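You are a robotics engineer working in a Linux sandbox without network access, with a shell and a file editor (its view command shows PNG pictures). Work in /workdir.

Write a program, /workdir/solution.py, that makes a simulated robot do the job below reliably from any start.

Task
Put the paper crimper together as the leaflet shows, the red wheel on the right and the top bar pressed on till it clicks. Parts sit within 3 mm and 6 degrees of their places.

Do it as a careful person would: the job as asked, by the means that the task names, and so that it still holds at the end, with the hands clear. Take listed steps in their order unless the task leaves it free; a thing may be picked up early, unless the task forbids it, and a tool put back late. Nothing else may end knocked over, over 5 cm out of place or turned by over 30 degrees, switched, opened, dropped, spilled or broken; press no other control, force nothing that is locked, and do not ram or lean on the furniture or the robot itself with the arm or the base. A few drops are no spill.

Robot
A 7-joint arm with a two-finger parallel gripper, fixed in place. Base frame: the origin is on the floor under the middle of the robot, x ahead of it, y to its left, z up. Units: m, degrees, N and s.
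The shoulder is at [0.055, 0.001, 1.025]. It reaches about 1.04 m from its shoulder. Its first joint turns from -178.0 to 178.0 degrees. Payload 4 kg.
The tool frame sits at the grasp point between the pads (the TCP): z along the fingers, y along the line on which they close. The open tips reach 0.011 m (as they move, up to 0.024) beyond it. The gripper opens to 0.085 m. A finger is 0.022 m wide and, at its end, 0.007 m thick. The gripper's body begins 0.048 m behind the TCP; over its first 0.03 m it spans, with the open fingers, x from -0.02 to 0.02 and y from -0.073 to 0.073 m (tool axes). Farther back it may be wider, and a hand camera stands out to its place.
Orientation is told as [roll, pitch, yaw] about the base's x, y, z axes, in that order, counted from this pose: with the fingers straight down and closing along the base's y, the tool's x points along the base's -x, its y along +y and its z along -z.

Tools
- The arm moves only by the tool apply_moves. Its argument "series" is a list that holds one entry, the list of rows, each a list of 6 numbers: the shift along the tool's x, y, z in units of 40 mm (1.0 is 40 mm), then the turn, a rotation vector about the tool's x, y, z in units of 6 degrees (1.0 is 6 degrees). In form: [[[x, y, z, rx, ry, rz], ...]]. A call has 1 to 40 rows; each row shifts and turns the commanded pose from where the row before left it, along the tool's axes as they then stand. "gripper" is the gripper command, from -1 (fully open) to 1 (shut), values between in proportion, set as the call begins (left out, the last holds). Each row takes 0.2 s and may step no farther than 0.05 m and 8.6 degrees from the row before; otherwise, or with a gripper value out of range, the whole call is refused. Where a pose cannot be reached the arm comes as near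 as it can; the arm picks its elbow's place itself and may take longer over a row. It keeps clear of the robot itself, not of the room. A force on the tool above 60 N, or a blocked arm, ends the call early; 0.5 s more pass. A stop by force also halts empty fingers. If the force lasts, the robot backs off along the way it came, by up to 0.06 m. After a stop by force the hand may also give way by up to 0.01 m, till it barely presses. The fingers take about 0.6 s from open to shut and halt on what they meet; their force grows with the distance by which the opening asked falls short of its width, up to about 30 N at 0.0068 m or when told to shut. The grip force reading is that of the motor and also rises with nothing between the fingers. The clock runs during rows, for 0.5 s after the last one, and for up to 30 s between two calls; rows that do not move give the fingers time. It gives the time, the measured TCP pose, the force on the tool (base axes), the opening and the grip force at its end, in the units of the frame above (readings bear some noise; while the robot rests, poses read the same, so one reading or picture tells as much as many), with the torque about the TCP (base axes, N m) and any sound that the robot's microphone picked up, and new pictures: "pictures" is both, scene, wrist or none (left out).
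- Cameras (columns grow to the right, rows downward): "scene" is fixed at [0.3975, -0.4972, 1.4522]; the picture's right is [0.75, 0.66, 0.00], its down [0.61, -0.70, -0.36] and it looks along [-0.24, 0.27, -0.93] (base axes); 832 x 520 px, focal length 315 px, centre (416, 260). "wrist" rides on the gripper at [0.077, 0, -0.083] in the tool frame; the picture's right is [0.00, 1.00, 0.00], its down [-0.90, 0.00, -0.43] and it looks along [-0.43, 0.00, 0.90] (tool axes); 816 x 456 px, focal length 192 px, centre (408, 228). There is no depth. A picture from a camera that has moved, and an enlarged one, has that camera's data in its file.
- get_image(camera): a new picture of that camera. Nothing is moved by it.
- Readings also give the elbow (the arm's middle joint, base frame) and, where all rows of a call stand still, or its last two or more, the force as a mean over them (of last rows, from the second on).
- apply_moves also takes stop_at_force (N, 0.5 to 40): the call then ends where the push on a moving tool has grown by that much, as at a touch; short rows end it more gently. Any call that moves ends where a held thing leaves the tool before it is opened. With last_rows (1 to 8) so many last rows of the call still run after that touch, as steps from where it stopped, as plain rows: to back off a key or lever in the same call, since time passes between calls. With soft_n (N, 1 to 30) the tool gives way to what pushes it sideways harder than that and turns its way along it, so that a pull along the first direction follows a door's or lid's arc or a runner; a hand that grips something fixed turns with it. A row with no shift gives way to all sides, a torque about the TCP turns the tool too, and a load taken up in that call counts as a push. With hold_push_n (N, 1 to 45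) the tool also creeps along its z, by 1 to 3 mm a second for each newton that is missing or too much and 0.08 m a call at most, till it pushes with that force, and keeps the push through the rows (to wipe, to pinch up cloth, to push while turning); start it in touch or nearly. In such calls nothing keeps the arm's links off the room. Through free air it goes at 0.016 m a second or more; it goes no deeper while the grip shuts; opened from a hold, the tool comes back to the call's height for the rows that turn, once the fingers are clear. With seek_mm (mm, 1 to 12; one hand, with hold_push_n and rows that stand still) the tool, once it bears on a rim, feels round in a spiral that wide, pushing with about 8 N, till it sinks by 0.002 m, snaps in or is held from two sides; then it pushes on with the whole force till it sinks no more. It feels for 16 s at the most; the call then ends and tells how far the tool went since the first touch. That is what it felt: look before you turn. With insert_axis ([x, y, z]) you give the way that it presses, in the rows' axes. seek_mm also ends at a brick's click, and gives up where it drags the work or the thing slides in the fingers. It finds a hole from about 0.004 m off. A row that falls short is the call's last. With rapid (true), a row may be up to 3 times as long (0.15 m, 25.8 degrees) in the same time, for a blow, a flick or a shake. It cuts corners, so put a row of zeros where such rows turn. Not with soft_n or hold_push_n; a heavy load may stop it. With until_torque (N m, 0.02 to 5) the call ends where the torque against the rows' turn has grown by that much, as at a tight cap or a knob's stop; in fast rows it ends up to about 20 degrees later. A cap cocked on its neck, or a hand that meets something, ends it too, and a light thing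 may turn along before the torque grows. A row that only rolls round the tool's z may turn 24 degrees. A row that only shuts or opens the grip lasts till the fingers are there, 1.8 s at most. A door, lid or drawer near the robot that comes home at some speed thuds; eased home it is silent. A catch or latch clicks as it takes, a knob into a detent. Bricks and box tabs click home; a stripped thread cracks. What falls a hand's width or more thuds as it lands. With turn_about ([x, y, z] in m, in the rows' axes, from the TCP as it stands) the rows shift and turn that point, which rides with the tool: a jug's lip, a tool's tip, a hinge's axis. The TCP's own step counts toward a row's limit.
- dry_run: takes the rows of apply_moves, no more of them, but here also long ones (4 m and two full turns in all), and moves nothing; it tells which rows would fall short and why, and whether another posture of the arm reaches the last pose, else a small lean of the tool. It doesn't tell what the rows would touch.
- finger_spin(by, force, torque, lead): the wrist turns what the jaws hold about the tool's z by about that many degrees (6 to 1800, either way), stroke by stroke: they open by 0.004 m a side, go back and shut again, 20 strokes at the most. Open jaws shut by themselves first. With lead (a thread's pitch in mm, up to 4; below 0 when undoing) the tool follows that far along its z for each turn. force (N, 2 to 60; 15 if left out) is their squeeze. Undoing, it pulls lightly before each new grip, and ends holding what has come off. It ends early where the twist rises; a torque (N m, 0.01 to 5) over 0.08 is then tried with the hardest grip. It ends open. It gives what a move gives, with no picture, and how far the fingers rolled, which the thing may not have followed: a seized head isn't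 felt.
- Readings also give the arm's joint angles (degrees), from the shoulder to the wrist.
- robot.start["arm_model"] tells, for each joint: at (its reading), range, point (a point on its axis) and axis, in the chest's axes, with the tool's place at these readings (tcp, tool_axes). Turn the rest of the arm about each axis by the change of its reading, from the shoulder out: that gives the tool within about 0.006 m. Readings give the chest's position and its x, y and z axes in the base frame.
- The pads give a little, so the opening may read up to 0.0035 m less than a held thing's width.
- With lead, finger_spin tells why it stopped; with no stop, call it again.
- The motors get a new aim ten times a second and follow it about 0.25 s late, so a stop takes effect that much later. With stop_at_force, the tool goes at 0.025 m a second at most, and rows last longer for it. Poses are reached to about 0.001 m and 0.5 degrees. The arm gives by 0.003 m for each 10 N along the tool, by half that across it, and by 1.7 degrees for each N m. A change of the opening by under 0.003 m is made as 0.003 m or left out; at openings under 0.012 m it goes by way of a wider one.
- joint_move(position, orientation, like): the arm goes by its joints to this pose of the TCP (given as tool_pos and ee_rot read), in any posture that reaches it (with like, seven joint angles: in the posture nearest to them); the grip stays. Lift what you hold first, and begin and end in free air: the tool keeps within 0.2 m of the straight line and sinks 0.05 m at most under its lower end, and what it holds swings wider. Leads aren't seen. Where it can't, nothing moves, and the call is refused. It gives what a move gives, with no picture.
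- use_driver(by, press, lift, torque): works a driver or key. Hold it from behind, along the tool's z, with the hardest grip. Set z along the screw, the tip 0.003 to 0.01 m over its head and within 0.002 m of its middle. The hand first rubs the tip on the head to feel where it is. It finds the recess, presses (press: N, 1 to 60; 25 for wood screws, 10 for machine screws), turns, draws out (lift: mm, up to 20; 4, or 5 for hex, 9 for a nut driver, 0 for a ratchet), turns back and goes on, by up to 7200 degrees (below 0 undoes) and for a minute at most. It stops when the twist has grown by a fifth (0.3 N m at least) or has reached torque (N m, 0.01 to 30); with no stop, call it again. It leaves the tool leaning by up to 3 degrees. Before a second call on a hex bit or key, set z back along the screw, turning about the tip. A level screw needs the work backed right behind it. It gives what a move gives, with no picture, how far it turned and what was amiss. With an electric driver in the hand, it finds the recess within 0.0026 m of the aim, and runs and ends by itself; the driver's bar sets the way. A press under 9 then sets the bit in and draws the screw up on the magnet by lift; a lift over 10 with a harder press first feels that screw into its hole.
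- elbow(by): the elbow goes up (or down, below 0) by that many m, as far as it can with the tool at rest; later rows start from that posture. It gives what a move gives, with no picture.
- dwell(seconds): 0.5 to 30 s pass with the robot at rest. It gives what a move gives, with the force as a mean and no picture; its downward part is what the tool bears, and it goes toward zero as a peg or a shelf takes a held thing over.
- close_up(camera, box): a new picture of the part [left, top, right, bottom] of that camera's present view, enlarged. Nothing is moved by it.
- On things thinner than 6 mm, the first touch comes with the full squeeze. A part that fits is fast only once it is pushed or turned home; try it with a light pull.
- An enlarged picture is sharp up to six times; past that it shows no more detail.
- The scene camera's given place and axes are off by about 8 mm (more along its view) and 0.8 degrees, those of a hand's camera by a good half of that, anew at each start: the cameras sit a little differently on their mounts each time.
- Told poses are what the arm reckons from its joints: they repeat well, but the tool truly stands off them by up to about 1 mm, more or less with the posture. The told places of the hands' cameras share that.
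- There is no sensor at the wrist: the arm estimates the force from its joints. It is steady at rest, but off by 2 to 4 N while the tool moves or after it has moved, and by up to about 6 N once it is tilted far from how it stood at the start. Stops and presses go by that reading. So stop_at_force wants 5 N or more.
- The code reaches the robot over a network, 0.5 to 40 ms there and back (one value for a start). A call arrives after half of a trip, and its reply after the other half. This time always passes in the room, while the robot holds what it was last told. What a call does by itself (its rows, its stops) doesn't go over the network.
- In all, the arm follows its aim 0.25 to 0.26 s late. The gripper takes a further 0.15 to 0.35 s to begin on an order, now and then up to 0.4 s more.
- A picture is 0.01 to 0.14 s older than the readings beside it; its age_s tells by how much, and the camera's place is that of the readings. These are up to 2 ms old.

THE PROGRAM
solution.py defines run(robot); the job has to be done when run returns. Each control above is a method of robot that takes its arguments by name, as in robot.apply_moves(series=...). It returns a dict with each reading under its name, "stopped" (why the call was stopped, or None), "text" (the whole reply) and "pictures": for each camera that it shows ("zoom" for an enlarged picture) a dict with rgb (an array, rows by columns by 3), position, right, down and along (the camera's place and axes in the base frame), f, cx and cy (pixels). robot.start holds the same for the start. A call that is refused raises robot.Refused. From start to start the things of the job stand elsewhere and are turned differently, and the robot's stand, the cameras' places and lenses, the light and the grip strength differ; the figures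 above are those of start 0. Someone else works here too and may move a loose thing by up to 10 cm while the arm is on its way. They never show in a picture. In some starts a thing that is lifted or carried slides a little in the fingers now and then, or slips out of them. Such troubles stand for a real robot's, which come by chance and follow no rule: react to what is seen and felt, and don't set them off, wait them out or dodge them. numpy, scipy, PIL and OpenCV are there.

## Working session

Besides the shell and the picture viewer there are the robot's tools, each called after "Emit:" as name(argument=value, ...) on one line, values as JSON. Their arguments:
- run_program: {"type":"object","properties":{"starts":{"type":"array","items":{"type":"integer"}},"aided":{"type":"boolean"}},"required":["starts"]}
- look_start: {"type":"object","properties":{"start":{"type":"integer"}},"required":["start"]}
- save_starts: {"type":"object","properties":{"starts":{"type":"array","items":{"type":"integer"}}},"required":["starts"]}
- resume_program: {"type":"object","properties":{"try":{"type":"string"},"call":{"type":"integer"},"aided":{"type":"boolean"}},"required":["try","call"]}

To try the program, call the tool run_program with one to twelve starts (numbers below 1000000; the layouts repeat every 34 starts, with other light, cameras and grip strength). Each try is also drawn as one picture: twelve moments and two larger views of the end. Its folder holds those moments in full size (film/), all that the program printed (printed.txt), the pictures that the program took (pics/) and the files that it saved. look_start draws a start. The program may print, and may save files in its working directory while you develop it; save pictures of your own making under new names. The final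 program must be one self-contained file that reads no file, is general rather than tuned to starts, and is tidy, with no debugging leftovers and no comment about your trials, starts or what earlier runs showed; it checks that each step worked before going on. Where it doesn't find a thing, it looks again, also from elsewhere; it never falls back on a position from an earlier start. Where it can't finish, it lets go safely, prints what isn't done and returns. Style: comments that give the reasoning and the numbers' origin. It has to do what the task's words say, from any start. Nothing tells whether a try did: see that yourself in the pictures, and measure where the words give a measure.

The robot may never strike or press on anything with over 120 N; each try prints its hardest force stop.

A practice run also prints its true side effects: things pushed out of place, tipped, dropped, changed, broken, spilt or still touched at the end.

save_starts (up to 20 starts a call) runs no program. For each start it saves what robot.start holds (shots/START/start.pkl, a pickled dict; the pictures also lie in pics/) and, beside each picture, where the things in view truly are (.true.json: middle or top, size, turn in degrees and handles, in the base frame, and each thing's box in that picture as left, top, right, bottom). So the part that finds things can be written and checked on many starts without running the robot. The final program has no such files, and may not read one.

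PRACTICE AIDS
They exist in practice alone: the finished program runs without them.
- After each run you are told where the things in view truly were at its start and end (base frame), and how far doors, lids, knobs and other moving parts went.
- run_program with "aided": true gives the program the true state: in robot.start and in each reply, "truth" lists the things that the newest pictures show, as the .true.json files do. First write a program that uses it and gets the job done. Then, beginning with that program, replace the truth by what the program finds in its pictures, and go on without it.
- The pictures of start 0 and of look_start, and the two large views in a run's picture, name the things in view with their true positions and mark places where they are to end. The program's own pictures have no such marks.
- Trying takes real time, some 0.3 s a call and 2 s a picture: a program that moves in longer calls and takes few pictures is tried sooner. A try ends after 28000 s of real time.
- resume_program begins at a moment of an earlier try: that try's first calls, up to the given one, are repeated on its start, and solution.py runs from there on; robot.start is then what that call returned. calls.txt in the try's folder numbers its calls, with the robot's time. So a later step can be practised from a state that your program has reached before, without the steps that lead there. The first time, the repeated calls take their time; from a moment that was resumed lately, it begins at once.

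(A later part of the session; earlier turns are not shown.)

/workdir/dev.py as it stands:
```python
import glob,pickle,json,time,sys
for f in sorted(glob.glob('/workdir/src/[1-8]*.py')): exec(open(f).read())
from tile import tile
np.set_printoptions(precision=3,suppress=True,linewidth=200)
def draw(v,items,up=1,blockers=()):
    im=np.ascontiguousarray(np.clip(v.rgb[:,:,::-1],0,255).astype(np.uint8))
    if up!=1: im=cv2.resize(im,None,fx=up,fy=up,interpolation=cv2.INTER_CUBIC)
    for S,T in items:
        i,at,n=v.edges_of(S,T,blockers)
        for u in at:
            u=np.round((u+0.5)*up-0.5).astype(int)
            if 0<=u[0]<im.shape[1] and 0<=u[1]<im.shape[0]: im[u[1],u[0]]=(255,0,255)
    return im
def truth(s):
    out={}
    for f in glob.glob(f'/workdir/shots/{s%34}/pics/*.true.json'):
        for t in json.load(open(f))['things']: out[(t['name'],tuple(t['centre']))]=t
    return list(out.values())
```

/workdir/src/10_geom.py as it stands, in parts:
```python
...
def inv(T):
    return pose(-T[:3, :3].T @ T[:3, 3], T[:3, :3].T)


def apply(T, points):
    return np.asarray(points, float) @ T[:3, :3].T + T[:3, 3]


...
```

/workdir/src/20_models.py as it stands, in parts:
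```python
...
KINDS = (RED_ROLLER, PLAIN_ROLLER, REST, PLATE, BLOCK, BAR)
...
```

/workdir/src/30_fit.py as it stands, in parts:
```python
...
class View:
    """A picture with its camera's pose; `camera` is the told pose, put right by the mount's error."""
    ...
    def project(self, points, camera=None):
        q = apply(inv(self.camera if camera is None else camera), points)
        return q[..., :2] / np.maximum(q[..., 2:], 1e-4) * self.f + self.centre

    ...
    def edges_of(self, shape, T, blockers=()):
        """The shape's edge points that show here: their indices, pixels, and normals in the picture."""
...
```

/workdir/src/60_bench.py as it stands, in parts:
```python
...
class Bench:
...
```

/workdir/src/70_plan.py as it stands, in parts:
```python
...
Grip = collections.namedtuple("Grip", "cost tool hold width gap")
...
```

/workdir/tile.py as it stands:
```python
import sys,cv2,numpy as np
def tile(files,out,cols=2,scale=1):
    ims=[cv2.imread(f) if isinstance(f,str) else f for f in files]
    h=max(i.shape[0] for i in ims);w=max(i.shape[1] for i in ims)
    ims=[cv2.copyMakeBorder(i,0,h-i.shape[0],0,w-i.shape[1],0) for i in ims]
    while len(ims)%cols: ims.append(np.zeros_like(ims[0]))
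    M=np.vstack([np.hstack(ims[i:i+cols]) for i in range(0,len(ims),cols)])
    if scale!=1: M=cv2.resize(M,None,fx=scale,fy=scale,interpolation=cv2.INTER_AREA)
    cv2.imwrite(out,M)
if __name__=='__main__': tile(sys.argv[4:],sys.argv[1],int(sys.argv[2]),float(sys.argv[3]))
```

```bash
cd /workdir; cut -c1-200 runs/012_start2/log.txt | grep -v "  move" | sed -n '3,100p' | grep -v refind; tail -32 runs/012_start2/log.txt | cut -c1-200 | grep move
```

```text
[30s c13] TAKE red-wheeled roller [-196.0 -35.6 27.3|0.0 0.0 -9.3] cost 5 pitch 0 w 0.024 gap 0.04
[55s c16] hold e0.53 c0.90 s0.81 [0.1 -0.3 113.8|-0.0 -0.3 0.1] nom e0.53 max e0.56 slid [-0.1 -0.4  0.4] [-0.  -0.3  0.1] d05
[58s c18] hold e0.55 c0.89 s0.80 [0.0 0.3 101.9|-0.1 -0.1 0.1] nom e0.55 max e0.55 slid [ 0.3 -0.   0.3] [-0.   0.1  0. ] d06
[66s c18] PUT [0.1 0.2 34.2|0.0 -0.0 0.0] short 0.2
[69s c18] seated True [-0.0 1.0 33.7|0.2 0.1 0.0] e 0.61 d07
[69s c18] TAKE plain roller [-188.2 29.7 27.1|-0.0 -0.0 172.3] cost 29 pitch 0 w 0.024 gap 0.032
[85s c20] hold e0.54 c0.69 s0.95 [-0.4 -0.1 112.1|0.1 0.5 0.7] nom e0.54 max e0.59 slid [-0.4  0.2 -0.5] [-0.   0.4  0.6] d10
[88s c22] hold e0.60 c0.77 s0.94 [-0.3 0.4 100.5|-0.0 0.3 0.3] nom e0.60 max e0.63 slid [-0.   0.3 -0.3] [-0.1  0.2  0.1] d11
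[94s c22] PUT [-0.2 0.7 58.1|0.0 -0.0 -0.0] short -0.8
[97s c22] seated True [-0.0 1.0 57.3|0.2 0.5 -0.2] e 0.62 d12
[97s c23] TAKE bearing block [105.3 -141.4 0.0|-0.0 0.0 -162.4] cost 12 pitch 0 w 0.0187 gap 0.035
[111s c25] hold e0.77 c0.95 s0.87 [-56.8 -0.1 108.1|-0.2 -0.1 -180.0] nom e0.77 max e0.77 slid [ 0.3 -0.5 -0.4] [-0.2 -0.3  0.1] d15
[114s c27] hold e0.76 c0.96 s1.00 [-56.6 0.7 97.0|-0.5 -0.2 179.8] nom e0.76 max e0.80 slid [-0.  -0.2 -0.1] [-0.2 -0.2 -0.2] d16
[120s c27] PUT [-55.9 0.2 63.2|0.0 -0.0 -180.0] short 0.4
[123s c27] seated True [-56.0 0.3 64.0|0.1 -0.2 -179.8] e 0.95 d17
[123s c27] TAKE bearing block [34.3 -158.4 0.0|0.0 -0.0 45.8] cost 13 pitch 0 w 0.0187 gap 0.035
[136s c30] hold e0.87 c0.96 s0.91 [54.9 -0.8 107.4|1.0 0.9 0.2] nom e0.73 max e0.87 slid [-0.2 -1.  -1.2] [0.8 1.  0. ] d20
[139s c30] hold e0.86 c0.95 s0.91 [56.0 0.2 96.1|0.2 0.1 0.0] nom e0.86 max e0.86 slid [-0.  -0.   0.3] [ 0.1  0.1 -0.1] d21
[143s c30] PUT [55.9 -0.0 63.4|-0.0 0.0 0.0] short -0.8
[146s c30] seated True [55.9 0.5 63.6|0.2 -0.1 0.3] e 0.93 d22
[146s c30] TAKE feed plate [222.7 -102.1 -0.2|0.0 -0.0 57.1] cost 28 pitch 0 w 0.0085 gap 0.025
[159s c31] hold e0.88 c0.92 s0.91 [0.5 -48.5 64.2|-0.2 -0.0 0.1] nom e0.88 max e0.88 slid [ 0.1 -1.1 -0.2] [-0.1  0.1  0. ] d25
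[161s c31] hold e0.85 c0.92 s0.90 [-0.4 -47.4 52.4|-0.2 -0.1 0.3] nom e0.85 max e0.85 slid [ 0.  -0.4  0.2] [-0.  -0.1  0. ] d26
[164s c31] PUT [-0.1 -47.9 38.0|0.0 0.0 0.0] short -1.3
[167s c31] seated True [-0.5 -47.9 37.2|0.2 -0.3 -0.3] e 0.91 d27
[167s c32] TAKE top bar [208.8 16.5 -0.0|-0.0 -0.0 -173.7] cost 35 pitch 0 w 0.044 gap 0.052
[182s c32] hold e0.88 c0.96 s0.95 [-0.8 0.1 120.7|0.2 -0.0 -179.5] nom e0.88 max e0.88 slid [ 0.2  0.3 -0.3] [-0.  -0.2 -0. ] d30
[183s c33] hold e0.86 c0.97 s0.95 [-0.8 0.9 109.0|0.1 -0.1 -179.5] nom e0.86 max e0.86 slid [-0.   0.1  0.3] [-0.1 -0.1  0.1] d31
[186s c33] PUT [-0.1 0.2 88.5|-0.0 0.0 -179.9] short 1.1
[228s c33] seated True [-0.2 0.5 88.4|-1.0 -0.2 -180.0] e 0.81 d32
[228s c33] END []
[182s c32]   move True [-0.7 0.6 145.1|0.2 0.2 -179.5] gap 44.2 F [1.9, -1.6, -3.0] j [ 51  43  21  76 -15  64 -74]  
[183s c33]   move True [-0.7 1.4 133.2|0.2 0.2 -179.6] gap 44.2 F [1.6, -1.1, -1.7] j [ 51  44  21  76 -16  63 -73]  
[184s c33]   move True [-0.6 1.5 130.5|0.2 0.2 179.9] gap 44.2 F [1.7, 0.1, -1.5] j [ 51  44  21  76 -16  62 -74]  
[186s c33]   move False [-0.7 1.0 113.8|-0.0 0.2 -180.0] gap 44.2 F [0.8, -1.3, -1.0] j [ 51  45  20  78 -16  60 -73] stopped in row 8: the force on the tool changed by as much a 
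[187s c33]   move None [-0.7 1.0 113.8|-0.0 0.2 -180.0] gap 51.8 F [1.2, -0.7, -1.5] j [ 51  45  20  78 -16  60 -73]  
[189s c33]   move True [-0.1 1.2 153.9|-0.0 0.2 -180.0] gap 51.8 F [1.0, -0.1, -1.9] j [ 51  42  21  75 -15  65 -74]  
[191s c33]   move True [-0.1 0.7 140.3|0.1 0.2 -180.0] gap 0.0 F [1.6, 0.1, 0.5] j [ 51  43  21  76 -15  64 -74]  
[191s c33]   move None [-0.1 0.7 140.3|0.1 0.2 -180.0] gap 0.0 F [1.5, 0.1, 0.6] j [ 51  43  21  76 -15  64 -74]  
[192s c33]   move True [-0.3 0.8 130.3|0.1 0.2 -180.0] gap 0.0 F [1.4, 0.2, 0.3] j [ 51  44  20  77 -16  62 -74]  
[196s c33]   move False [-0.2 1.1 125.9|0.1 0.2 -180.0] gap 0.0 F [2.3, 1.1, -0.4] j [ 51  44  20  77 -16  62 -74] stopped in row 18: the force on the tool changed by as much  
[198s c33]   move True [0.0 -0.0 141.0|-0.0 0.2 -180.0] gap 0.0 F [1.8, 0.1, -0.9] j [ 51  43  20  76 -15  64 -74]  
[199s c33]   move True [0.0 -0.1 140.7|0.1 0.2 -180.0] gap 0.0 F [1.8, 0.2, -0.8] j [ 51  43  20  76 -15  64 -74]  
[199s c33]   move None [0.0 -0.1 140.7|0.1 0.2 -180.0] gap 0.0 F [1.9, 0.3, -0.9] j [ 51  43  20  76 -15  64 -74]  
[200s c33]   move True [0.0 -0.0 130.6|0.1 0.2 -180.0] gap 0.0 F [2.9, 0.0, 0.9] j [ 51  44  20  77 -15  62 -74]  
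[205s c33]   move True [0.0 0.1 125.4|-0.3 0.1 -180.0] gap 0.0 F [-5.9, -7.5, 31.3] j [ 51  44  20  78 -16  61 -74]  
[207s c33]   move True [0.2 -0.1 138.4|-0.0 0.2 -180.0] gap 0.0 F [1.5, 0.9, -1.1] j [ 51  43  20  76 -15  63 -74]  
[208s c33]   move True [34.7 -0.2 138.6|0.1 0.2 -180.0] gap 0.0 F [2.8, 1.7, -2.4] j [ 47  44  20  75 -15  64 -71]  
[209s c33]   move None [34.7 -0.2 138.6|0.1 0.2 -180.0] gap 0.0 F [2.6, 1.5, -2.3] j [ 47  44  20  75 -15  64 -71]  
[210s c33]   move True [34.6 -0.1 129.0|0.1 0.2 -180.0] gap 0.0 F [1.8, 0.9, -1.5] j [ 47  44  20  76 -15  62 -70]  
[215s c33]   move True [35.1 -0.0 125.5|-0.4 -0.0 -180.0] gap 0.0 F [-7.6, -5.9, 32.2] j [ 47  44  20  77 -16  61 -70]  
[216s c33]   move True [34.9 -0.1 136.1|0.1 0.2 -180.0] gap 0.0 F [1.2, 0.1, -1.8] j [ 47  44  20  76 -15  63 -71]  
[218s c33]   move True [-35.3 -0.5 137.3|0.1 0.3 -180.0] gap 0.0 F [-0.6, 2.0, -1.2] j [ 55  43  20  77 -15  63 -78]  
[219s c33]   move None [-35.1 -0.5 137.2|0.1 0.2 -180.0] gap 0.0 F [-0.6, 2.0, -1.3] j [ 55  43  20  77 -15  63 -78]  
[220s c33]   move True [-35.1 -0.1 127.3|0.1 0.2 -180.0] gap 0.0 F [0.5, 1.3, 0.0] j [ 54  44  20  78 -15  61 -78]  
[225s c33]   move True [-34.8 -0.1 125.3|-0.4 0.1 -180.0] gap 0.0 F [-8.5, -8.1, 35.0] j [ 54  44  20  78 -15  60 -77]  
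[226s c33]   move True [-34.9 -0.3 134.6|0.1 0.2 -180.0] gap 0.0 F [0.5, 0.1, -1.3] j [ 54  43  20  77 -15  62 -78]  
[228s c33]   move True [-35.5 0.1 164.4|-0.1 0.2 -180.0] gap 84.8 F [0.5, 1.6, -1.8] j [ 55  41  20  75 -14  66 -78]  
```

View /workdir/runs/012_start2/film.png

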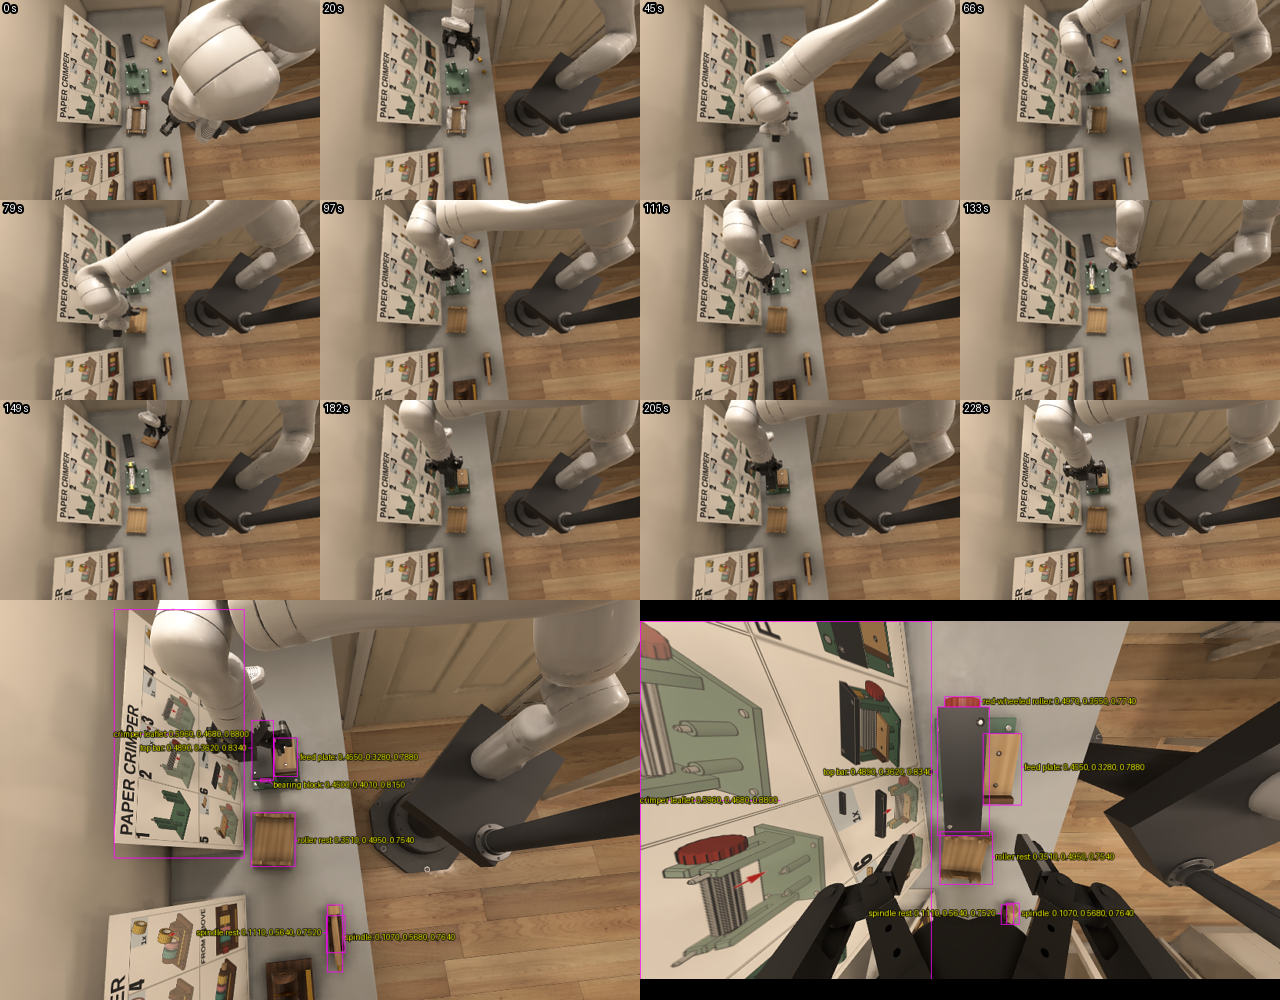

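```bash
cd /workdir; grep -n " 18[2-7]\.[0-9] s" runs/012_start2/calls.txt; cat > solution.py <<'E'
def run(robot):
    r=robot.start
    print(r['text'])
    base=set(r)
    for k in range(14):
        r=robot.apply_moves(series=[[[0,0,0.0375,0,0,0]]*(4 if k<2 else 1)])
        print(k,r['tool_pos'],r['force'],r['stopped'],{a:r[a] for a in r if a not in base and a!='truth'})
    print(r['text'])
E
```

```text
104:104 183.0 s apply_moves
105:105 183.0 s close_up
106:106 184.2 s apply_moves
107:107 186.3 s apply_moves
108:108 187.4 s apply_moves
```

Emit:
resume_program(try="runs/012_start2", call=106)

```text
start 2: the program ran to its end; ended at 196 s after 14 calls; force stops 0; side effects: crimper bar is still touched; picture: runs/013_start2/film.png
truly, at the start (base frame, m): red-wheeled roller middle [0.333, 0.468, 0.767], turned 98.0 degrees; plain fluted roller middle [0.377, 0.516, 0.767], turned 80.0 degrees; bearing block middle [0.464, 0.187, 0.752], turned -25.0 degrees; bearing block middle [0.402, 0.226, 0.752], turned 1.0 degrees; feed plate middle [0.575, 0.132, 0.75], turned 12.0 degrees; top bar middle [0.649, 0.226, 0.746], turned -39.0 degrees; spindle middle [0.107, 0.568, 0.764], turned -45.0 degrees; roller rest middle [0.352, 0.496, 0.754], turned -52.0 degrees; spindle rest middle [0.111, 0.564, 0.752], turned -45.0 degrees; crimper leaflet middle [0.596, 0.468, 0.88], turned -45.0 degrees; dispenser stand middle [0.108, 0.716, 0.772], turned -45.0 degrees; red end knob middle [-0.006, 0.673, 0.749], turned 45.0 degrees
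truly, at the end (base frame, m): red-wheeled roller middle [0.497, 0.355, 0.774], turned -135.0 degrees; bearing block middle [0.45, 0.401, 0.815], turned -45.0 degrees; bearing block middle [0.529, 0.322, 0.815], turned -45.0 degrees; feed plate middle [0.455, 0.328, 0.788], turned -45.0 degrees; top bar middle [0.49, 0.362, 0.835], turned -45.0 degrees; crimper leaflet middle [0.596, 0.468, 0.88], turned -45.0 degrees; roller rest middle [0.351, 0.495, 0.754], turned -53.0 degrees; spindle middle [0.107, 0.568, 0.764], turned -45.0 degrees; spindle rest middle [0.111, 0.564, 0.752], turned -45.0 degrees
time: 184.2
tool_pos: [0.4893, 0.3631, 0.8692]
ee_rot: [0.2, 0.2, 134.9]
force: [1.7, 0.1, -1.5]
ft_torque: [0.34, 0.31, 0.07]
finger_gap: 0.0442
gripper_force: 43.1
joint angles: [51.3, 44.0, 20.7, 76.4, -15.8, 62.5, -73.7]
elbow: [0.248, 0.2259, 1.326]
joints allow a turn about the tool's z of: [130.0, -300.0]
chest position: [0.0001, 0.0, 1.0247]
chest axes: [[1.0, 0.0, 0.0], [0.0, 1.0, 0.0], [0.0, 0.0, 1.0]]
0 [0.4887, 0.3627, 0.8632] [2.2, 0.4, -1.9] None {}
1 [0.4891, 0.3628, 0.8569] [2.6, -0.1, -1.9] None {}
2 [0.4889, 0.3627, 0.8556] [1.9, 0.6, -1.8] None {}
3 [0.4889, 0.3628, 0.854] [2.4, -0.2, -1.6] None {}
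4 [0.4887, 0.3627, 0.8529] [1.7, 0.2, -1.0] None {}
5 [0.4889, 0.3627, 0.8527] [1.2, -0.4, 1.3] None {}
6 [0.4889, 0.3627, 0.8526] [0.3, -1.0, 4.8] None {}
7 [0.489, 0.3627, 0.8526] [0.0, -1.3, 6.6] None {}
8 [0.489, 0.3627, 0.8526] [-0.8, -1.6, 8.4] None {}
9 [0.489, 0.3627, 0.8525] [-1.3, -2.5, 11.5] None {}
10 [0.489, 0.3627, 0.8525] [-1.6, -2.7, 13.2] None {}
11 [0.489, 0.3627, 0.8525] [-2.5, -3.4, 16.1] None {}
12 [0.489, 0.3627, 0.8525] [-3.1, -3.8, 17.6] None {}
13 [0.489, 0.3626, 0.8524] [-3.8, -4.4, 20.8] None {}
time: 195.7
tool_pos: [0.489, 0.3626, 0.8524]
ee_rot: [0.0, 0.1, 135.0]
force: [-3.8, -4.4, 20.8]
ft_torque: [0.02, 0.4, 0.16]
finger_gap: 0.0442
gripper_force: 42.4
joint angles: [51.1, 45.2, 20.2, 77.7, -16.3, 60.0, -73.3]
elbow: [0.253, 0.2301, 1.32]
joints allow a turn about the tool's z of: [130.0, -300.0]
chest position: [-0.0003, -0.0003, 1.0247]
chest axes: [[1.0, 0.0, 0.0005], [0.0, 1.0, 0.0004], [-0.0005, -0.0004, 1.0]]
```

```bash
cd /workdir; cat > solution.py <<'E'
def run(robot):
    r=robot.start
    base=set(r)
    def show(k): print(k,r['tool_pos'],r['force'],r['stopped'],{a:r[a] for a in r if a not in base and a!='truth'})
    r=robot.apply_moves(series=[[[0,0,0.0375,0,0,0]]*20]);show(0)
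    for k in range(10):
        r=robot.apply_moves(series=[[[0,0,0.05,0,0,0]]]);show(k)
    r=robot.apply_moves(series=[[[0,0,-0.1,0,0,0]]*8]);show('back')
    r=robot.apply_moves(series=[[[0,0,-0.1,0,0,0]]*2]);show('back')
    r=robot.apply_moves(series=[[[0,0,-0.05,0,0,0]]*3]);show('pull')
    r=robot.apply_moves(series=[[[0,0,-0.05,0,0,0]]*3]);show('pull')
E
```

```text
(no output)
```

Emit:
resume_program(try="runs/012_start2", call=106)

```text
start 2: the program ran to its end; ended at 201 s after 15 calls; force stops 0; side effects: crimper bar is still touched; picture: runs/014_start2/film.png
truly, at the start (base frame, m): red-wheeled roller middle [0.333, 0.468, 0.767], turned 98.0 degrees; plain fluted roller middle [0.377, 0.516, 0.767], turned 80.0 degrees; bearing block middle [0.464, 0.187, 0.752], turned -25.0 degrees; bearing block middle [0.402, 0.226, 0.752], turned 1.0 degrees; feed plate middle [0.575, 0.132, 0.75], turned 12.0 degrees; top bar middle [0.649, 0.226, 0.746], turned -39.0 degrees; spindle middle [0.107, 0.568, 0.764], turned -45.0 degrees; roller rest middle [0.352, 0.496, 0.754], turned -52.0 degrees; spindle rest middle [0.111, 0.564, 0.752], turned -45.0 degrees; crimper leaflet middle [0.596, 0.468, 0.88], turned -45.0 degrees; dispenser stand middle [0.108, 0.716, 0.772], turned -45.0 degrees; red end knob middle [-0.006, 0.673, 0.749], turned 45.0 degrees
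truly, at the end (base frame, m): red-wheeled roller middle [0.497, 0.355, 0.774], turned -135.0 degrees; bearing block middle [0.45, 0.401, 0.815], turned -45.0 degrees; bearing block middle [0.529, 0.322, 0.815], turned -45.0 degrees; feed plate middle [0.455, 0.328, 0.788], turned -45.0 degrees; top bar middle [0.49, 0.363, 0.862], turned -45.0 degrees; crimper leaflet middle [0.596, 0.468, 0.88], turned -45.0 degrees; roller rest middle [0.351, 0.495, 0.754], turned -53.0 degrees; spindle middle [0.107, 0.568, 0.764], turned -45.0 degrees; spindle rest middle [0.111, 0.564, 0.752], turned -45.0 degrees
0 [0.4892, 0.3627, 0.8521] [-3.5, -7.2, 19.4] None {}
0 [0.4892, 0.3626, 0.8521] [-4.3, -7.7, 22.6] None {}
1 [0.4892, 0.3622, 0.8514] [-5.4, -8.1, 24.6] None {'heard': 'snap'}
2 [0.4892, 0.3622, 0.8514] [-6.1, -8.6, 27.5] None {}
3 [0.4892, 0.3622, 0.8514] [-6.9, -9.0, 30.6] None {}
4 [0.4892, 0.3622, 0.8514] [-8.0, -9.6, 33.5] None {}
5 [0.4892, 0.3622, 0.8513] [-8.8, -10.4, 37.0] None {}
6 [0.4889, 0.3621, 0.8501] [-9.4, -11.3, 38.5] None {}
7 [0.4891, 0.3619, 0.8469] [-9.3, -10.3, 36.9] None {}
8 [0.4892, 0.3621, 0.8462] [-9.5, -10.7, 37.3] None {}
9 [0.4892, 0.3621, 0.8442] [-9.5, -10.5, 37.1] None {}
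back [0.4892, 0.362, 0.8439] [3.2, 0.1, -14.3] None {}
back [0.4898, 0.3625, 0.8588] [2.4, -0.9, -1.7] None {'heard': 'pop'}
pull [0.4898, 0.3627, 0.8651] [3.5, -0.2, -1.9] None {}
pull [0.4894, 0.3631, 0.8711] [3.6, -0.5, -1.8] None {}
```

```bash
cd /workdir; cut -c1-210 runs/012_start7/log.txt | grep -v "  move True\|  move None" | sed -n '2,100p' | grep -v "seated\|refind.* e0"; echo; cut -c1-330 runs/012_start0/log.txt | grep -v "  move True\|  move None" | sed -n '2,48p' | grep -v "seated"
```

```text
[28s c11] stock red-w[-223.6 -62.8 27.1|0.0 0.0 26.3] plain[-252.4 -5.4 26.8|-0.0 -0.0 -153.3] rolle[-237.6 -34.7 0.1|-0.0 -0.0 -153.6] feed [233.1 -129.1 0.1|0.0 -0.0 34.1] beari[-258.7 -158.8 -0.0|-0.0 -0.0 -
[28s c11] TAKE red-wheeled roller [-223.6 -62.8 27.1|0.0 0.0 26.3] cost 4 pitch 0 w 0.024 gap 0.04
[52s c14] hold e0.62 c0.77 s1.00 [0.0 -0.3 112.8|0.2 -0.1 0.2] nom e0.62 max e0.63 slid [ 0.5 -0.1 -0.2] [ 0.1 -0.   0.2] d05
[55s c16] hold e0.62 c0.80 s1.00 [-0.2 0.4 101.4|0.3 0.0 0.2] nom e0.62 max e0.63 slid [-0.2 -0.1 -0.1] [0.1 0.1 0. ] d06
[62s c16]   move False [0.3 0.5 49.0|0.3 -0.0 179.6] gap 23.5 F [0.0, 0.3, 1.4] j [ 40  66  25  45 -23  73 -68] stopped in row 20: the force on the tool changed by as much  
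[62s c16] PUT [0.5 0.4 34.2|0.0 -0.0 -0.1] short 0.3
[65s c16] TAKE plain roller [-252.4 -5.4 26.8|-0.0 -0.0 -153.3] cost 10 pitch 0 w 0.024 gap 0.04
[72s c16] refind plain roller None d09
[73s c16] SETBACK the fingers did not come down round the part
[82s c22] stock plain[-252.3 -5.1 26.6|-0.0 -0.0 -153.1] rolle[-236.2 -36.8 -0.1|-0.0 -0.0 -153.7] feed [232.9 -129.1 0.1|0.0 -0.0 34.1] beari[-258.7 -158.0 -0.0|-0.0 -0.0 -153.4] beari[49.0 -95.7 -0.0|-0.0 -0.
[82s c23] TAKE plain roller [-252.3 -5.1 26.6|-0.0 -0.0 -153.1] cost 10 pitch 0 w 0.024 gap 0.04
[104s c25] hold e0.61 c0.68 s0.94 [5.6 -0.5 116.7|-0.0 1.2 -179.9] nom e0.42 max e0.61 slid [-5.2 -0.1  4.3] [-0.   1.3  0. ] d14
[107s c27] hold e0.57 c0.73 s0.94 [1.0 0.4 101.2|-0.3 -0.2 -179.8] nom e0.57 max e0.62 slid [-0.3  0.1  0.1] [-0.1 -0.4  0.1] d15
[112s c27]   move False [-4.1 0.2 89.4|0.1 -1.0 179.6] gap 23.5 F [1.0, 0.9, -1.2] j [ 40  63  25  43 -24  78 -68] stopped in row 8: the force on the tool changed by as much a 
[112s c27] PUT [0.4 0.2 58.3|-0.0 0.0 180.0] short 21.3
[115s c29] hold e0.75 c0.82 s0.93 [-5.4 -0.6 111.5|-0.2 -20.3 -179.9] nom e0.24 max e0.75 slid [ 4.8 -0.3 -2.1] [ -0.1 -20.1   0.3] d16
[119s c31] hold e0.62 c0.79 s0.93 [-0.1 0.1 101.7|0.0 0.2 -180.0] nom e0.62 max e0.65 slid [ 0.1  0.2 -0.4] [-0.1 -0.   0.1] d17
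[125s c31]   move False [-4.6 0.6 69.4|-0.1 19.9 179.7] gap 23.5 F [-0.5, 1.1, -0.4] j [ 54  64  34  52 -12  66 -79] stopped in row 14: the force on the tool changed by as much  
[125s c31] PUT [0.3 0.1 58.2|-0.0 0.0 179.9] short -0.2
[128s c32] TAKE bearing block [-258.7 -158.0 -0.0|-0.0 -0.0 -153.4] cost 12 pitch 0 w 0.0187 gap 0.035
[144s c34] hold e0.72 c0.94 s1.00 [-56.0 1.0 107.7|-0.1 -0.2 -179.9] nom e0.72 max e0.72 slid [ 0.  -0.2  0.2] [-0.2 -0.2 -0. ] d21
[147s c34] hold e0.80 c0.96 s0.87 [-56.1 1.0 96.1|-0.1 -0.3 -179.9] nom e0.80 max e0.80 slid [-0.1 -0.1 -0. ] [-0.  -0.1 -0.1] d22
[151s c34]   move False [-56.2 0.5 99.9|-0.0 0.2 -89.8] gap 18.7 F [1.2, 0.4, 0.9] j [39 60  5 46 -4 74 10] stopped in row 11: the force on the tool changed by as much  
[151s c34] PUT [-55.9 0.0 63.1|0.0 -0.0 -180.0] short 0.1
[153s c35] TAKE bearing block [49.0 -95.7 -0.0|-0.0 -0.0 -133.5] cost 36 pitch 0 w 0.0187 gap 0.035
[166s c37] hold e0.74 c0.93 s1.00 [56.0 0.8 107.8|-0.3 -0.4 179.8] nom e0.74 max e0.74 slid [ 0.1 -0.9 -0.6] [-0.2 -0.3 -0.1] d26
[169s c40] hold e0.80 c0.96 s0.92 [56.3 0.4 95.6|-0.2 -0.0 179.8] nom e0.80 max e0.82 slid [-0.2 -0.3 -0.3] [-0.1 -0.1 -0.1] d27
[176s c40]   move False [56.2 -0.5 101.1|0.4 0.2 -90.0] gap 18.7 F [0.8, 2.2, 1.1] j [29 64  3 36 -3 79 18] stopped in row 11: the force on the tool changed by as much  
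[176s c40] PUT [56.2 0.2 63.1|0.0 0.0 180.0] short 0.3
[179s c40] TAKE feed plate [232.9 -129.1 0.1|0.0 -0.0 34.1] cost 28 pitch 0 w 0.0085 gap 0.025
[191s c41]   move False [117.5 -103.8 159.9|-0.1 -0.1 -68.1] gap 0.0 F [-0.3, 1.0, 0.4] j [19 49 -2 58  1 73 47] stopped in row 7: the held thing left the tool; the commande 
[191s c41] SETBACK stopped on the way
[199s c51] stock rolle[-237.8 -34.1 -0.3|-0.0 -0.0 -153.5] feed [196.2 -109.3 0.1|0.0 0.0 28.8] top b[164.4 -21.9 0.3|-0.0 -0.0 -169.0] ['d31', 'd32'] {90: 75, -90: 201, 0: 447}
[199s c51] TAKE feed plate [196.2 -109.3 0.1|0.0 0.0 28.8] cost 27 pitch 0 w 0.0085 gap 0.025
[223s c54] hold e0.88 c0.95 s0.93 [-0.6 -48.5 60.3|-0.4 0.1 0.2] nom e0.44 max e0.88 slid [-0.  -0.2 -5.8] [-0.4 -0.1  0.1] d35
[226s c54] hold e0.85 c0.94 s0.93 [-0.0 -48.2 52.9|0.1 -0.1 0.2] nom e0.85 max e0.85 slid [ 0.2 -0.2  0. ] [ 0.1 -0.1  0.1] d36
[230s c54]   move False [-42.3 -48.2 76.9|-0.1 0.4 -90.0] gap 8.9 F [-0.1, 0.9, -0.1] j [36 54  3 64 -3 62 12] stopped in row 7: the force on the tool changed by as much a 
[230s c54] PUT [0.2 -48.0 38.0|0.0 0.0 0.0] short -1.5
[232s c54] TAKE top bar [164.4 -21.9 0.3|-0.0 -0.0 -169.0] cost 4 pitch 0 w 0.044 gap 0.06
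[246s c55] hold e0.81 c0.94 s0.98 [-0.6 -0.1 121.1|-0.1 0.0 180.0] nom e0.81 max e0.81 slid [ 0.5  0.1 -0.2] [ 0.  -0.2  0.1] d40
[248s c55] hold e0.84 c0.96 s0.96 [0.9 0.6 109.3|0.0 -0.0 179.9] nom e0.84 max e0.84 slid [-0.  -0.3  0. ] [-0. -0. -0.] d41
[251s c55]   move False [0.9 0.4 113.7|-0.1 0.1 179.8] gap 43.9 F [0.3, 0.9, -0.1] j [ 38  62  19  41 -17  79 -71] stopped in row 8: the force on the tool changed by as much a 
[251s c55] PUT [0.5 0.2 88.5|-0.0 0.0 -179.9] short 0.9
[261s c55]   move False [0.7 0.9 126.8|-0.5 -0.0 179.8] gap 0.0 F [1.2, 1.8, 1.9] j [ 38  60  18  41 -16  80 -71] stopped in row 20: the force on the tool changed by as much  
[291s c55] END []

[28s c11] stock red-w[-203.8 -113.2 27.4|-0.0 0.0 8.0] plain[-212.9 -50.1 26.9|0.0 0.0 -172.1] rolle[-208.6 -81.6 -0.1|0.0 0.0 -172.1] feed [86.7 -117.3 -0.5|0.0 -0.0 -148.3] beari[-96.4 16.0 0.2|0.0 -0.0 -145.2] beari[-96.3 14.0 0.0|0.0 -0.0 -144.6] top b[272.8 -77.0 0.1|0.0 -0.0 -92.1] ['d01', 'd02'] {90: 63, -90: 201, 0: 447}
[28s c13] TAKE red-wheeled roller [-203.8 -113.2 27.4|-0.0 0.0 8.0] cost 5 pitch 0 w 0.024 gap 0.04
[42s c13] refind red-wheeled roller e0.66 c0.84 s1.00 [-204.2 -113.4 27.5|-0.0 0.0 8.1] d03
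[46s c13] refind red-wheeled roller e0.63 c0.84 s1.00 [-204.3 -113.3 27.6|-0.0 -0.0 7.8] d04
[52s c15] hold e0.61 c0.76 s0.95 [-0.2 -0.9 113.5|-0.1 0.3 0.0] nom e0.61 max e0.61 slid [-0.6 -0.3 -0. ] [ 0.   0.2 -0.1] d05
[56s c17] hold e0.60 c0.79 s0.95 [0.2 -0.9 101.4|-0.1 0.0 0.1] nom e0.60 max e0.60 slid [ 0.2 -0.1 -0.2] [0.  0.2 0.1] d06
[63s c17]   move False [0.4 0.3 48.6|0.1 0.3 -179.9] gap 23.6 F [-0.3, 1.0, 0.2] j [-43  64  27  50 -25  70 -70] stopped in row 20: the force on the tool changed by as much  
[63s c17] PUT [-0.1 -0.2 34.2|0.0 -0.0 -0.1] short 0.1
[66s c17] TAKE plain roller [-212.9 -50.1 26.9|0.0 0.0 -172.1] cost 10 pitch 0 w 0.024 gap 0.04
[73s c18] refind plain roller e0.44 c0.97 s1.00 [-212.9 -48.9 26.4|0.0 0.0 -172.4] d08
[76s c18] refind plain roller e0.50 c0.92 s1.00 [-213.1 -50.3 26.2|0.0 -0.0 -172.4] d09
[86s c20] hold e0.55 c0.69 s1.00 [0.5 0.2 113.5|0.0 0.5 0.6] nom e0.55 max e0.57 slid [0.1 0.1 0.5] [-0.1  0.5  0.4] d10
[89s c22] hold e0.62 c0.70 s0.93 [5.9 -0.6 106.6|-0.0 -1.4 -0.0] nom e0.51 max e0.62 slid [ 6.  -0.9  6.1] [ 0.  -1.5 -0.1] d11
[92s c24] hold e0.58 c0.75 s0.93 [1.0 0.4 101.8|-0.0 0.4 0.0] nom e0.58 max e0.60 slid [0.9 0.1 0. ] [-0.1  0.4  0. ] d12
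[98s c24]   move False [-6.5 0.5 86.7|-0.4 -0.9 179.6] gap 23.6 F [-0.5, -1.2, 0.9] j [-43  61  26  49 -24  73 -72] stopped in row 9: the force on the tool changed by as much a 
[98s c24] PUT [-0.2 -0.2 58.2|0.0 -0.0 -0.1] short 21.0
[105s c26] hold e0.51 c0.67 s0.89 [-7.9 0.8 108.7|0.5 15.5 -179.3] nom e0.35 max e0.51 slid [ 7.3 -0.4 -4.4] [ 0.4 15.3  0.6] d13
[109s c28] hold e0.51 c0.82 s0.90 [0.6 1.1 101.1|0.0 0.2 179.9] nom e0.51 max e0.56 slid [-1.   0.5 -0.2] [-0.2 -0.2  0.1] d14
[113s c28]   move False [15.8 0.8 99.1|-0.1 14.1 -1.1] gap 23.6 F [0.2, -0.1, -0.8] j [-64  64 -14  40  -2  80 102] stopped in row 5: the force on the tool changed by as much a 
[113s c28] PUT [-0.2 0.6 58.2|0.0 0.0 179.9] short 33.0
[116s c30] hold e0.50 c0.76 s0.90 [0.9 -0.2 113.4|0.3 -0.3 179.9] nom e0.50 max e0.54 slid [-0.8 -0.1 -0.1] [ 0.1 -0.3  0. ] d15
[119s c32] hold e0.56 c0.87 s0.91 [2.4 0.3 96.1|0.3 7.9 -180.0] nom e0.45 max e0.56 slid [-2.9  0.3 -5.4] [0.  8.2 0.1] d16
[123s c34] hold e0.48 c0.84 s0.91 [-0.6 0.4 101.6|0.2 0.3 -179.7] nom e0.48 max e0.58 slid [ 0.   0.2 -0.1] [-0.   0.3  0.2] d17
[127s c34]   move False [13.3 1.0 102.8|-0.1 22.5 -1.4] gap 23.6 F [0.8, -1.0, 0.6] j [-68  67 -17  36  -6  84 105] stopped in row 6: the force on the tool changed by as much a 
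[127s c34] PUT [-0.3 0.6 58.0|-0.0 0.0 180.0] short 33.2
[130s c36] hold e0.59 c0.85 s0.85 [7.2 -0.3 119.0|0.2 -2.1 179.4] nom e0.41 max e0.59 slid [-7.1 -0.4  5.6] [ 0.  -1.9 -0.4] d18
[133s c38] hold e0.61 c0.88 s0.85 [2.1 0.3 101.6|-0.1 -0.4 179.8] nom e0.61 max e0.70 slid [-1.7 -0.  -0.4] [ 0.  -0.  -0.1] d19
[140s c38]   move False [5.5 0.2 66.2|-0.2 21.8 -0.6] gap 23.6 F [0.5, -0.6, 0.8] j [-67  69 -17  39  -5  79 106] stopped in row 14: the force on the tool changed by as much  
[140s c38] PUT [-0.2 0.7 58.2|0.0 0.0 180.0] short 1.5
[142s c38] ASIDE bearing block [-96.4 16.0 0.2|0.0 -0.0 -145.2]
[142s c39] TAKE bearing block [-96.4 16.0 0.2|0.0 -0.0 -145.2] cost 39 pitch 20 w 0.02 gap 0.036
[149s c39] refind bearing block None d21
[149s c39] SETBACK the part is gone
[158s c45] stock rolle[-209.1 -81.0 -0.2|0.0 0.0 -171.9] feed [86.8 -115.4 -0.5|0.0 -0.0 -148.3] beari[-96.6 16.1 0.2|0.0 -0.0 -145.0] beari[200.1 -99.6 0.1|0.0 -0.0 -163.1] top b[272.9 -76.7 0.1|0.0 -0.0 -92.1] ['d22', 'd23'] {90: 63, -90: 201, 0: 447}
[158s c45] TAKE bearing block [200.1 -99.6 0.1|0.0 -0.0 -163.1] cost 13 pitch 0 w 0.0187 gap 0.035
[168s c45] refind bearing block None d24
[168s c45] SETBACK the part is gone
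[177s c51] stock rolle[-209.2 -81.1 -0.1|0.0 -0.0 -171.9] feed [86.8 -115.6 -0.6|0.0 -0.0 -148.3] beari[-96.6 16.0 0.2|0.0 -0.0 -145.1] beari[192.0 -6.6 0.2|0.0 0.0 -170.9] top b[272.7 -76.7 0.0|-0.0 -0.0 -92.1] ['d25', 'd26'] {90: 63, -90: 201, 0: 445}
[177s c52] TAKE bearing block [192.0 -6.6 0.2|0.0 0.0 -170.9] cost 14 pitch 0 w 0.0187 gap 0.035
[187s c52] refind bearing block e0.98 c0.92 s1.00 [192.8 -6.1 0.7|-0.0 -0.0 -171.2] d27
[190s c52] refind bearing block e0.97 c0.95 s1.00 [192.6 -5.8 0.7|-0.0 -0.0 -171.1] d28
[197s c52] hold e0.82 c0.94 s0.87 [-56.0 -0.2 108.1|-0.1 0.2 -179.6] nom e0.82 max e0.82 slid [-0.3  0.3  0.2] [0.1 0.  0.2] d29
[198s c54] hold e0.73 c0.96 s0.87 [-55.5 0.5 96.0|-0.2 0.1 -180.0] nom e0.73 max e0.76 slid [ 0.  0. -0.] [-0.1 -0.1  0.1] d30
[204s c54]   move False [-56.3 0.7 99.9|0.2 0.1 -90.2] gap 18.7 F [-1.1, -0.6, 0.9] j [-42  59  16  49 -14  73   9] stopped in row 11: the force on the tool changed by as much  
[204s c54] PUT [-55.5 0.2 63.1|0.0 -0.0 179.9] short 0.2
```

```bash
cd /workdir; cat >> dev.py <<'E'
BYNAME={k.name:k for k in KINDS}
def load(f):
    d=pickle.load(open(f,'rb'));b=Bench(d['frame']);b.white=d['white'];b.edges=d['edges'];b.clutter=d['clutter']
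    b.loose={BYNAME[k]:v for k,v in d['loose'].items()};b.fitted=[(BYNAME[k],T) for k,T in d['fitted']]
    vs=[]
    for q,m,t,g in d['views']:
        q=dict(q);q['rgb']=cv2.imdecode(q['png'],1);v=View(q,m,t,g);v.raw=q['rgb'];vs.append(v)
    d['bench']=b;d['v']=vs
    if 'kind' in d: d['kind']=BYNAME[d['kind']]
    if 'grip' in d: d['grip']=Grip(*d['grip'])
    return d
def rel(b,T):
    D=inv(b.frame)@T
    return '[%.1f %.1f %.1f|%.1f %.1f %.1f]'%(*(D[:3,3]*1000),*Rotation.from_matrix(D[:3,:3]).as_euler('xyz',degrees=True))
import warnings;warnings.filterwarnings('ignore')
E
cat > t7.py <<'E'
from dev import *
ims=[]
for f in ['runs/012_start7/k14_hold.pkl','runs/012_start0/k11_hold.pkl','runs/012_start2/k11_hold.pkl']:
    d=load(f);v=d['v'][0];b=d['bench'];g=d['grip'];k=d['kind']
    T=v.tool@g.hold
    print(rel(b,T),[ (t['name'],t['centre']) for t in d['truth'] if 'plain' in t['name']],T[:3,3])
    at=v.project(apply(T,k.shape.corners));c=int(at[:,0].mean())
    raw=cv2.resize(np.ascontiguousarray(v.raw[:,:,::-1]),None,fx=3,fy=3,interpolation=cv2.INTER_CUBIC)
    ims+=[raw[100:1300,3*c-150:3*c+150],draw(v,[(k.shape,T)],3)[100:1300,3*c-150:3*c+150]]
tile(ims,'v/a.png',6)
E
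python t7.py
```

```text
[0.4 -0.6 112.4|-0.0 -0.1 -180.0] [('plain fluted roller', [0.63, 0.361, 0.852])] [0.631 0.362 0.852]
[-0.1 0.3 100.5|-0.1 0.0 0.1] [('plain fluted roller', [0.468, -0.524, 0.841])] [ 0.468 -0.525  0.84 ]
[-0.2 0.2 100.8|0.0 0.0 0.2] [('plain fluted roller', [0.489, 0.361, 0.841])] [0.489 0.362 0.84 ]
```

View /workdir/v/a.png

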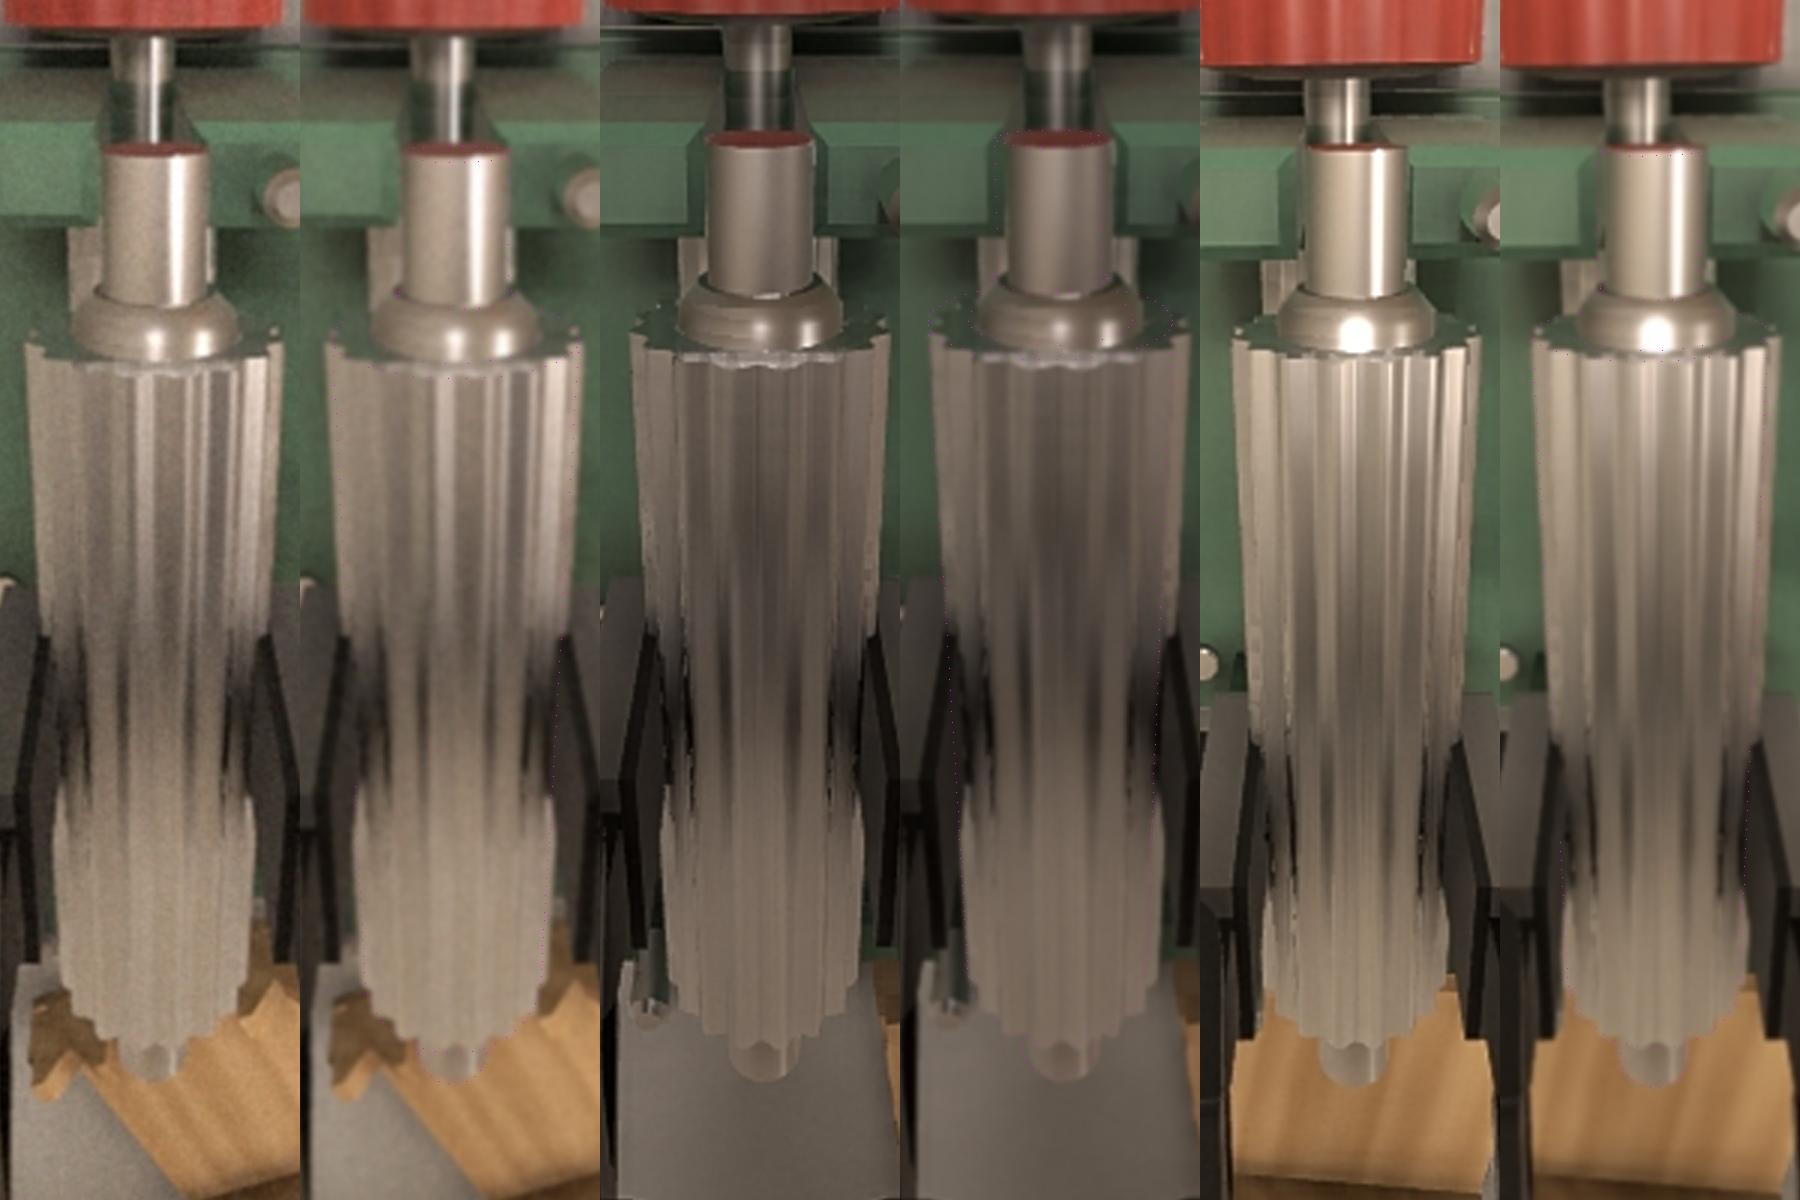

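```bash
cd /workdir; cat > t7.py <<'E'
from dev import *
ims=[]
def draw2(v,items,up):
    im=cv2.resize(np.ascontiguousarray(v.raw[:,:,::-1]),None,fx=up,fy=up,interpolation=cv2.INTER_CUBIC)
    for S,T in items:
        for u in v.edges_of(S,T)[1]: cv2.circle(im,tuple(np.round((u+0.5)*up-0.5).astype(int)),1,(255,0,255),-1)
    return im
for f in ['runs/012_start7/k14_hold.pkl','runs/012_start0/k11_hold.pkl','runs/012_start2/k11_hold.pkl']:
    d=load(f);v=d['v'][0];b=d['bench'];g=d['grip'];k=d['kind']
    T=v.tool@g.hold
    at=v.project(apply(T,k.shape.corners));c=int(at[:,0].mean())
    im=draw2(v,[(k.shape,T)],5)
    ims+=[np.vstack([im[350:950,5*c-260:5*c+260],im[1500:2050,5*c-260:5*c+260]])]
tile(ims,'v/a.png',3)
E
python t7.py; cat dimfit.py | head -40
```

```text
for f in ['10_geom','30_fit']: exec(open(f'src/{f}.py').read())
import pickle
from tile import tile
from scipy.spatial import cKDTree
np.set_printoptions(precision=3,suppress=True,linewidth=200)
def draw(v,items,up=1,blockers=(),gamma=1):
    im=(255*(np.clip(v.rgb[:,:,::-1],0,255)/255)**gamma).astype(np.uint8)
    if up!=1: im=cv2.resize(im,None,fx=up,fy=up,interpolation=cv2.INTER_CUBIC)
    for S,T in items:
        i,at,n=v.edges_of(S,T,blockers)
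        for u in at:
            u=np.round((u+0.5)*up-0.5).astype(int)
            if 0<=u[0]<im.shape[1] and 0<=u[1]<im.shape[0]: im[u[1],u[0]]=(255,0,255)
    return im
def dimfit(build,D,free,views,place,camera,x,spread,reaches=(1.5,1,.7,.5,.5),spacing=1.0,blockers=None,dsig=1.0,pspread=None):
    """joint fit of x and dims"""
    D=dict(D);x=np.array(x,float);x0=x.copy()
    for reach in reaches:
        S=build(D,spacing);SS=[]
        for i,v in enumerate(views):
            s=Sighting(v,S,(lambda x,i=i:place(x,i)),blockers(i) if blockers else (),(lambda x,i=i:camera(x,i)));s.match(x,reach*MM);SS.append(s)
        # displacement of edge points with each dim
        disp={}
        for k in free:
            S2=build(dict(D,**{k:D[k]+0.02}),spacing)
            tr=cKDTree(np.c_[S2.P,S2.T**2*0.002]);dd,j=tr.query(np.c_[S.P,S.T**2*0.002])
            dv=S2.P[j]-S.P; dv-=S.T*np.sum(dv*S.T,1,keepdims=True); dv[np.linalg.norm(dv,axis=1)>0.1*MM]=0
            disp[k]=dv/0.02
        tr=cKDTree(S.P);dD=np.zeros(len(free))
        base=[(s.points.copy(),tr.query(s.points)[1]) for s in SS]
        for it in range(4):
            n=len(x)+len(free);H=np.diag(np.r_[1/spread**2,np.ones(len(free))/dsig**2]);g=np.r_[(x-x0)/spread**2,dD/dsig**2]
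            for s,(P,ix) in zip(SS,base):
                if not len(P): continue
                Pn=P+sum(disp[k][ix]*d for k,d in zip(free,dD)); s.points=Pn;r=s.misses(x)
                J=[(s.misses(x+1e-6*e)-r)/1e-6 for e in np.eye(len(x))]
                for k in free:
                    s.points=Pn+disp[k][ix]*0.01;J.append((s.misses(x)-r)/0.01)
                s.points=Pn
                J=np.stack(J,1);w=np.minimum(s.strength/8,1)/(1+(r/max(.5,s.reach/3))**2)**2*0.5
```

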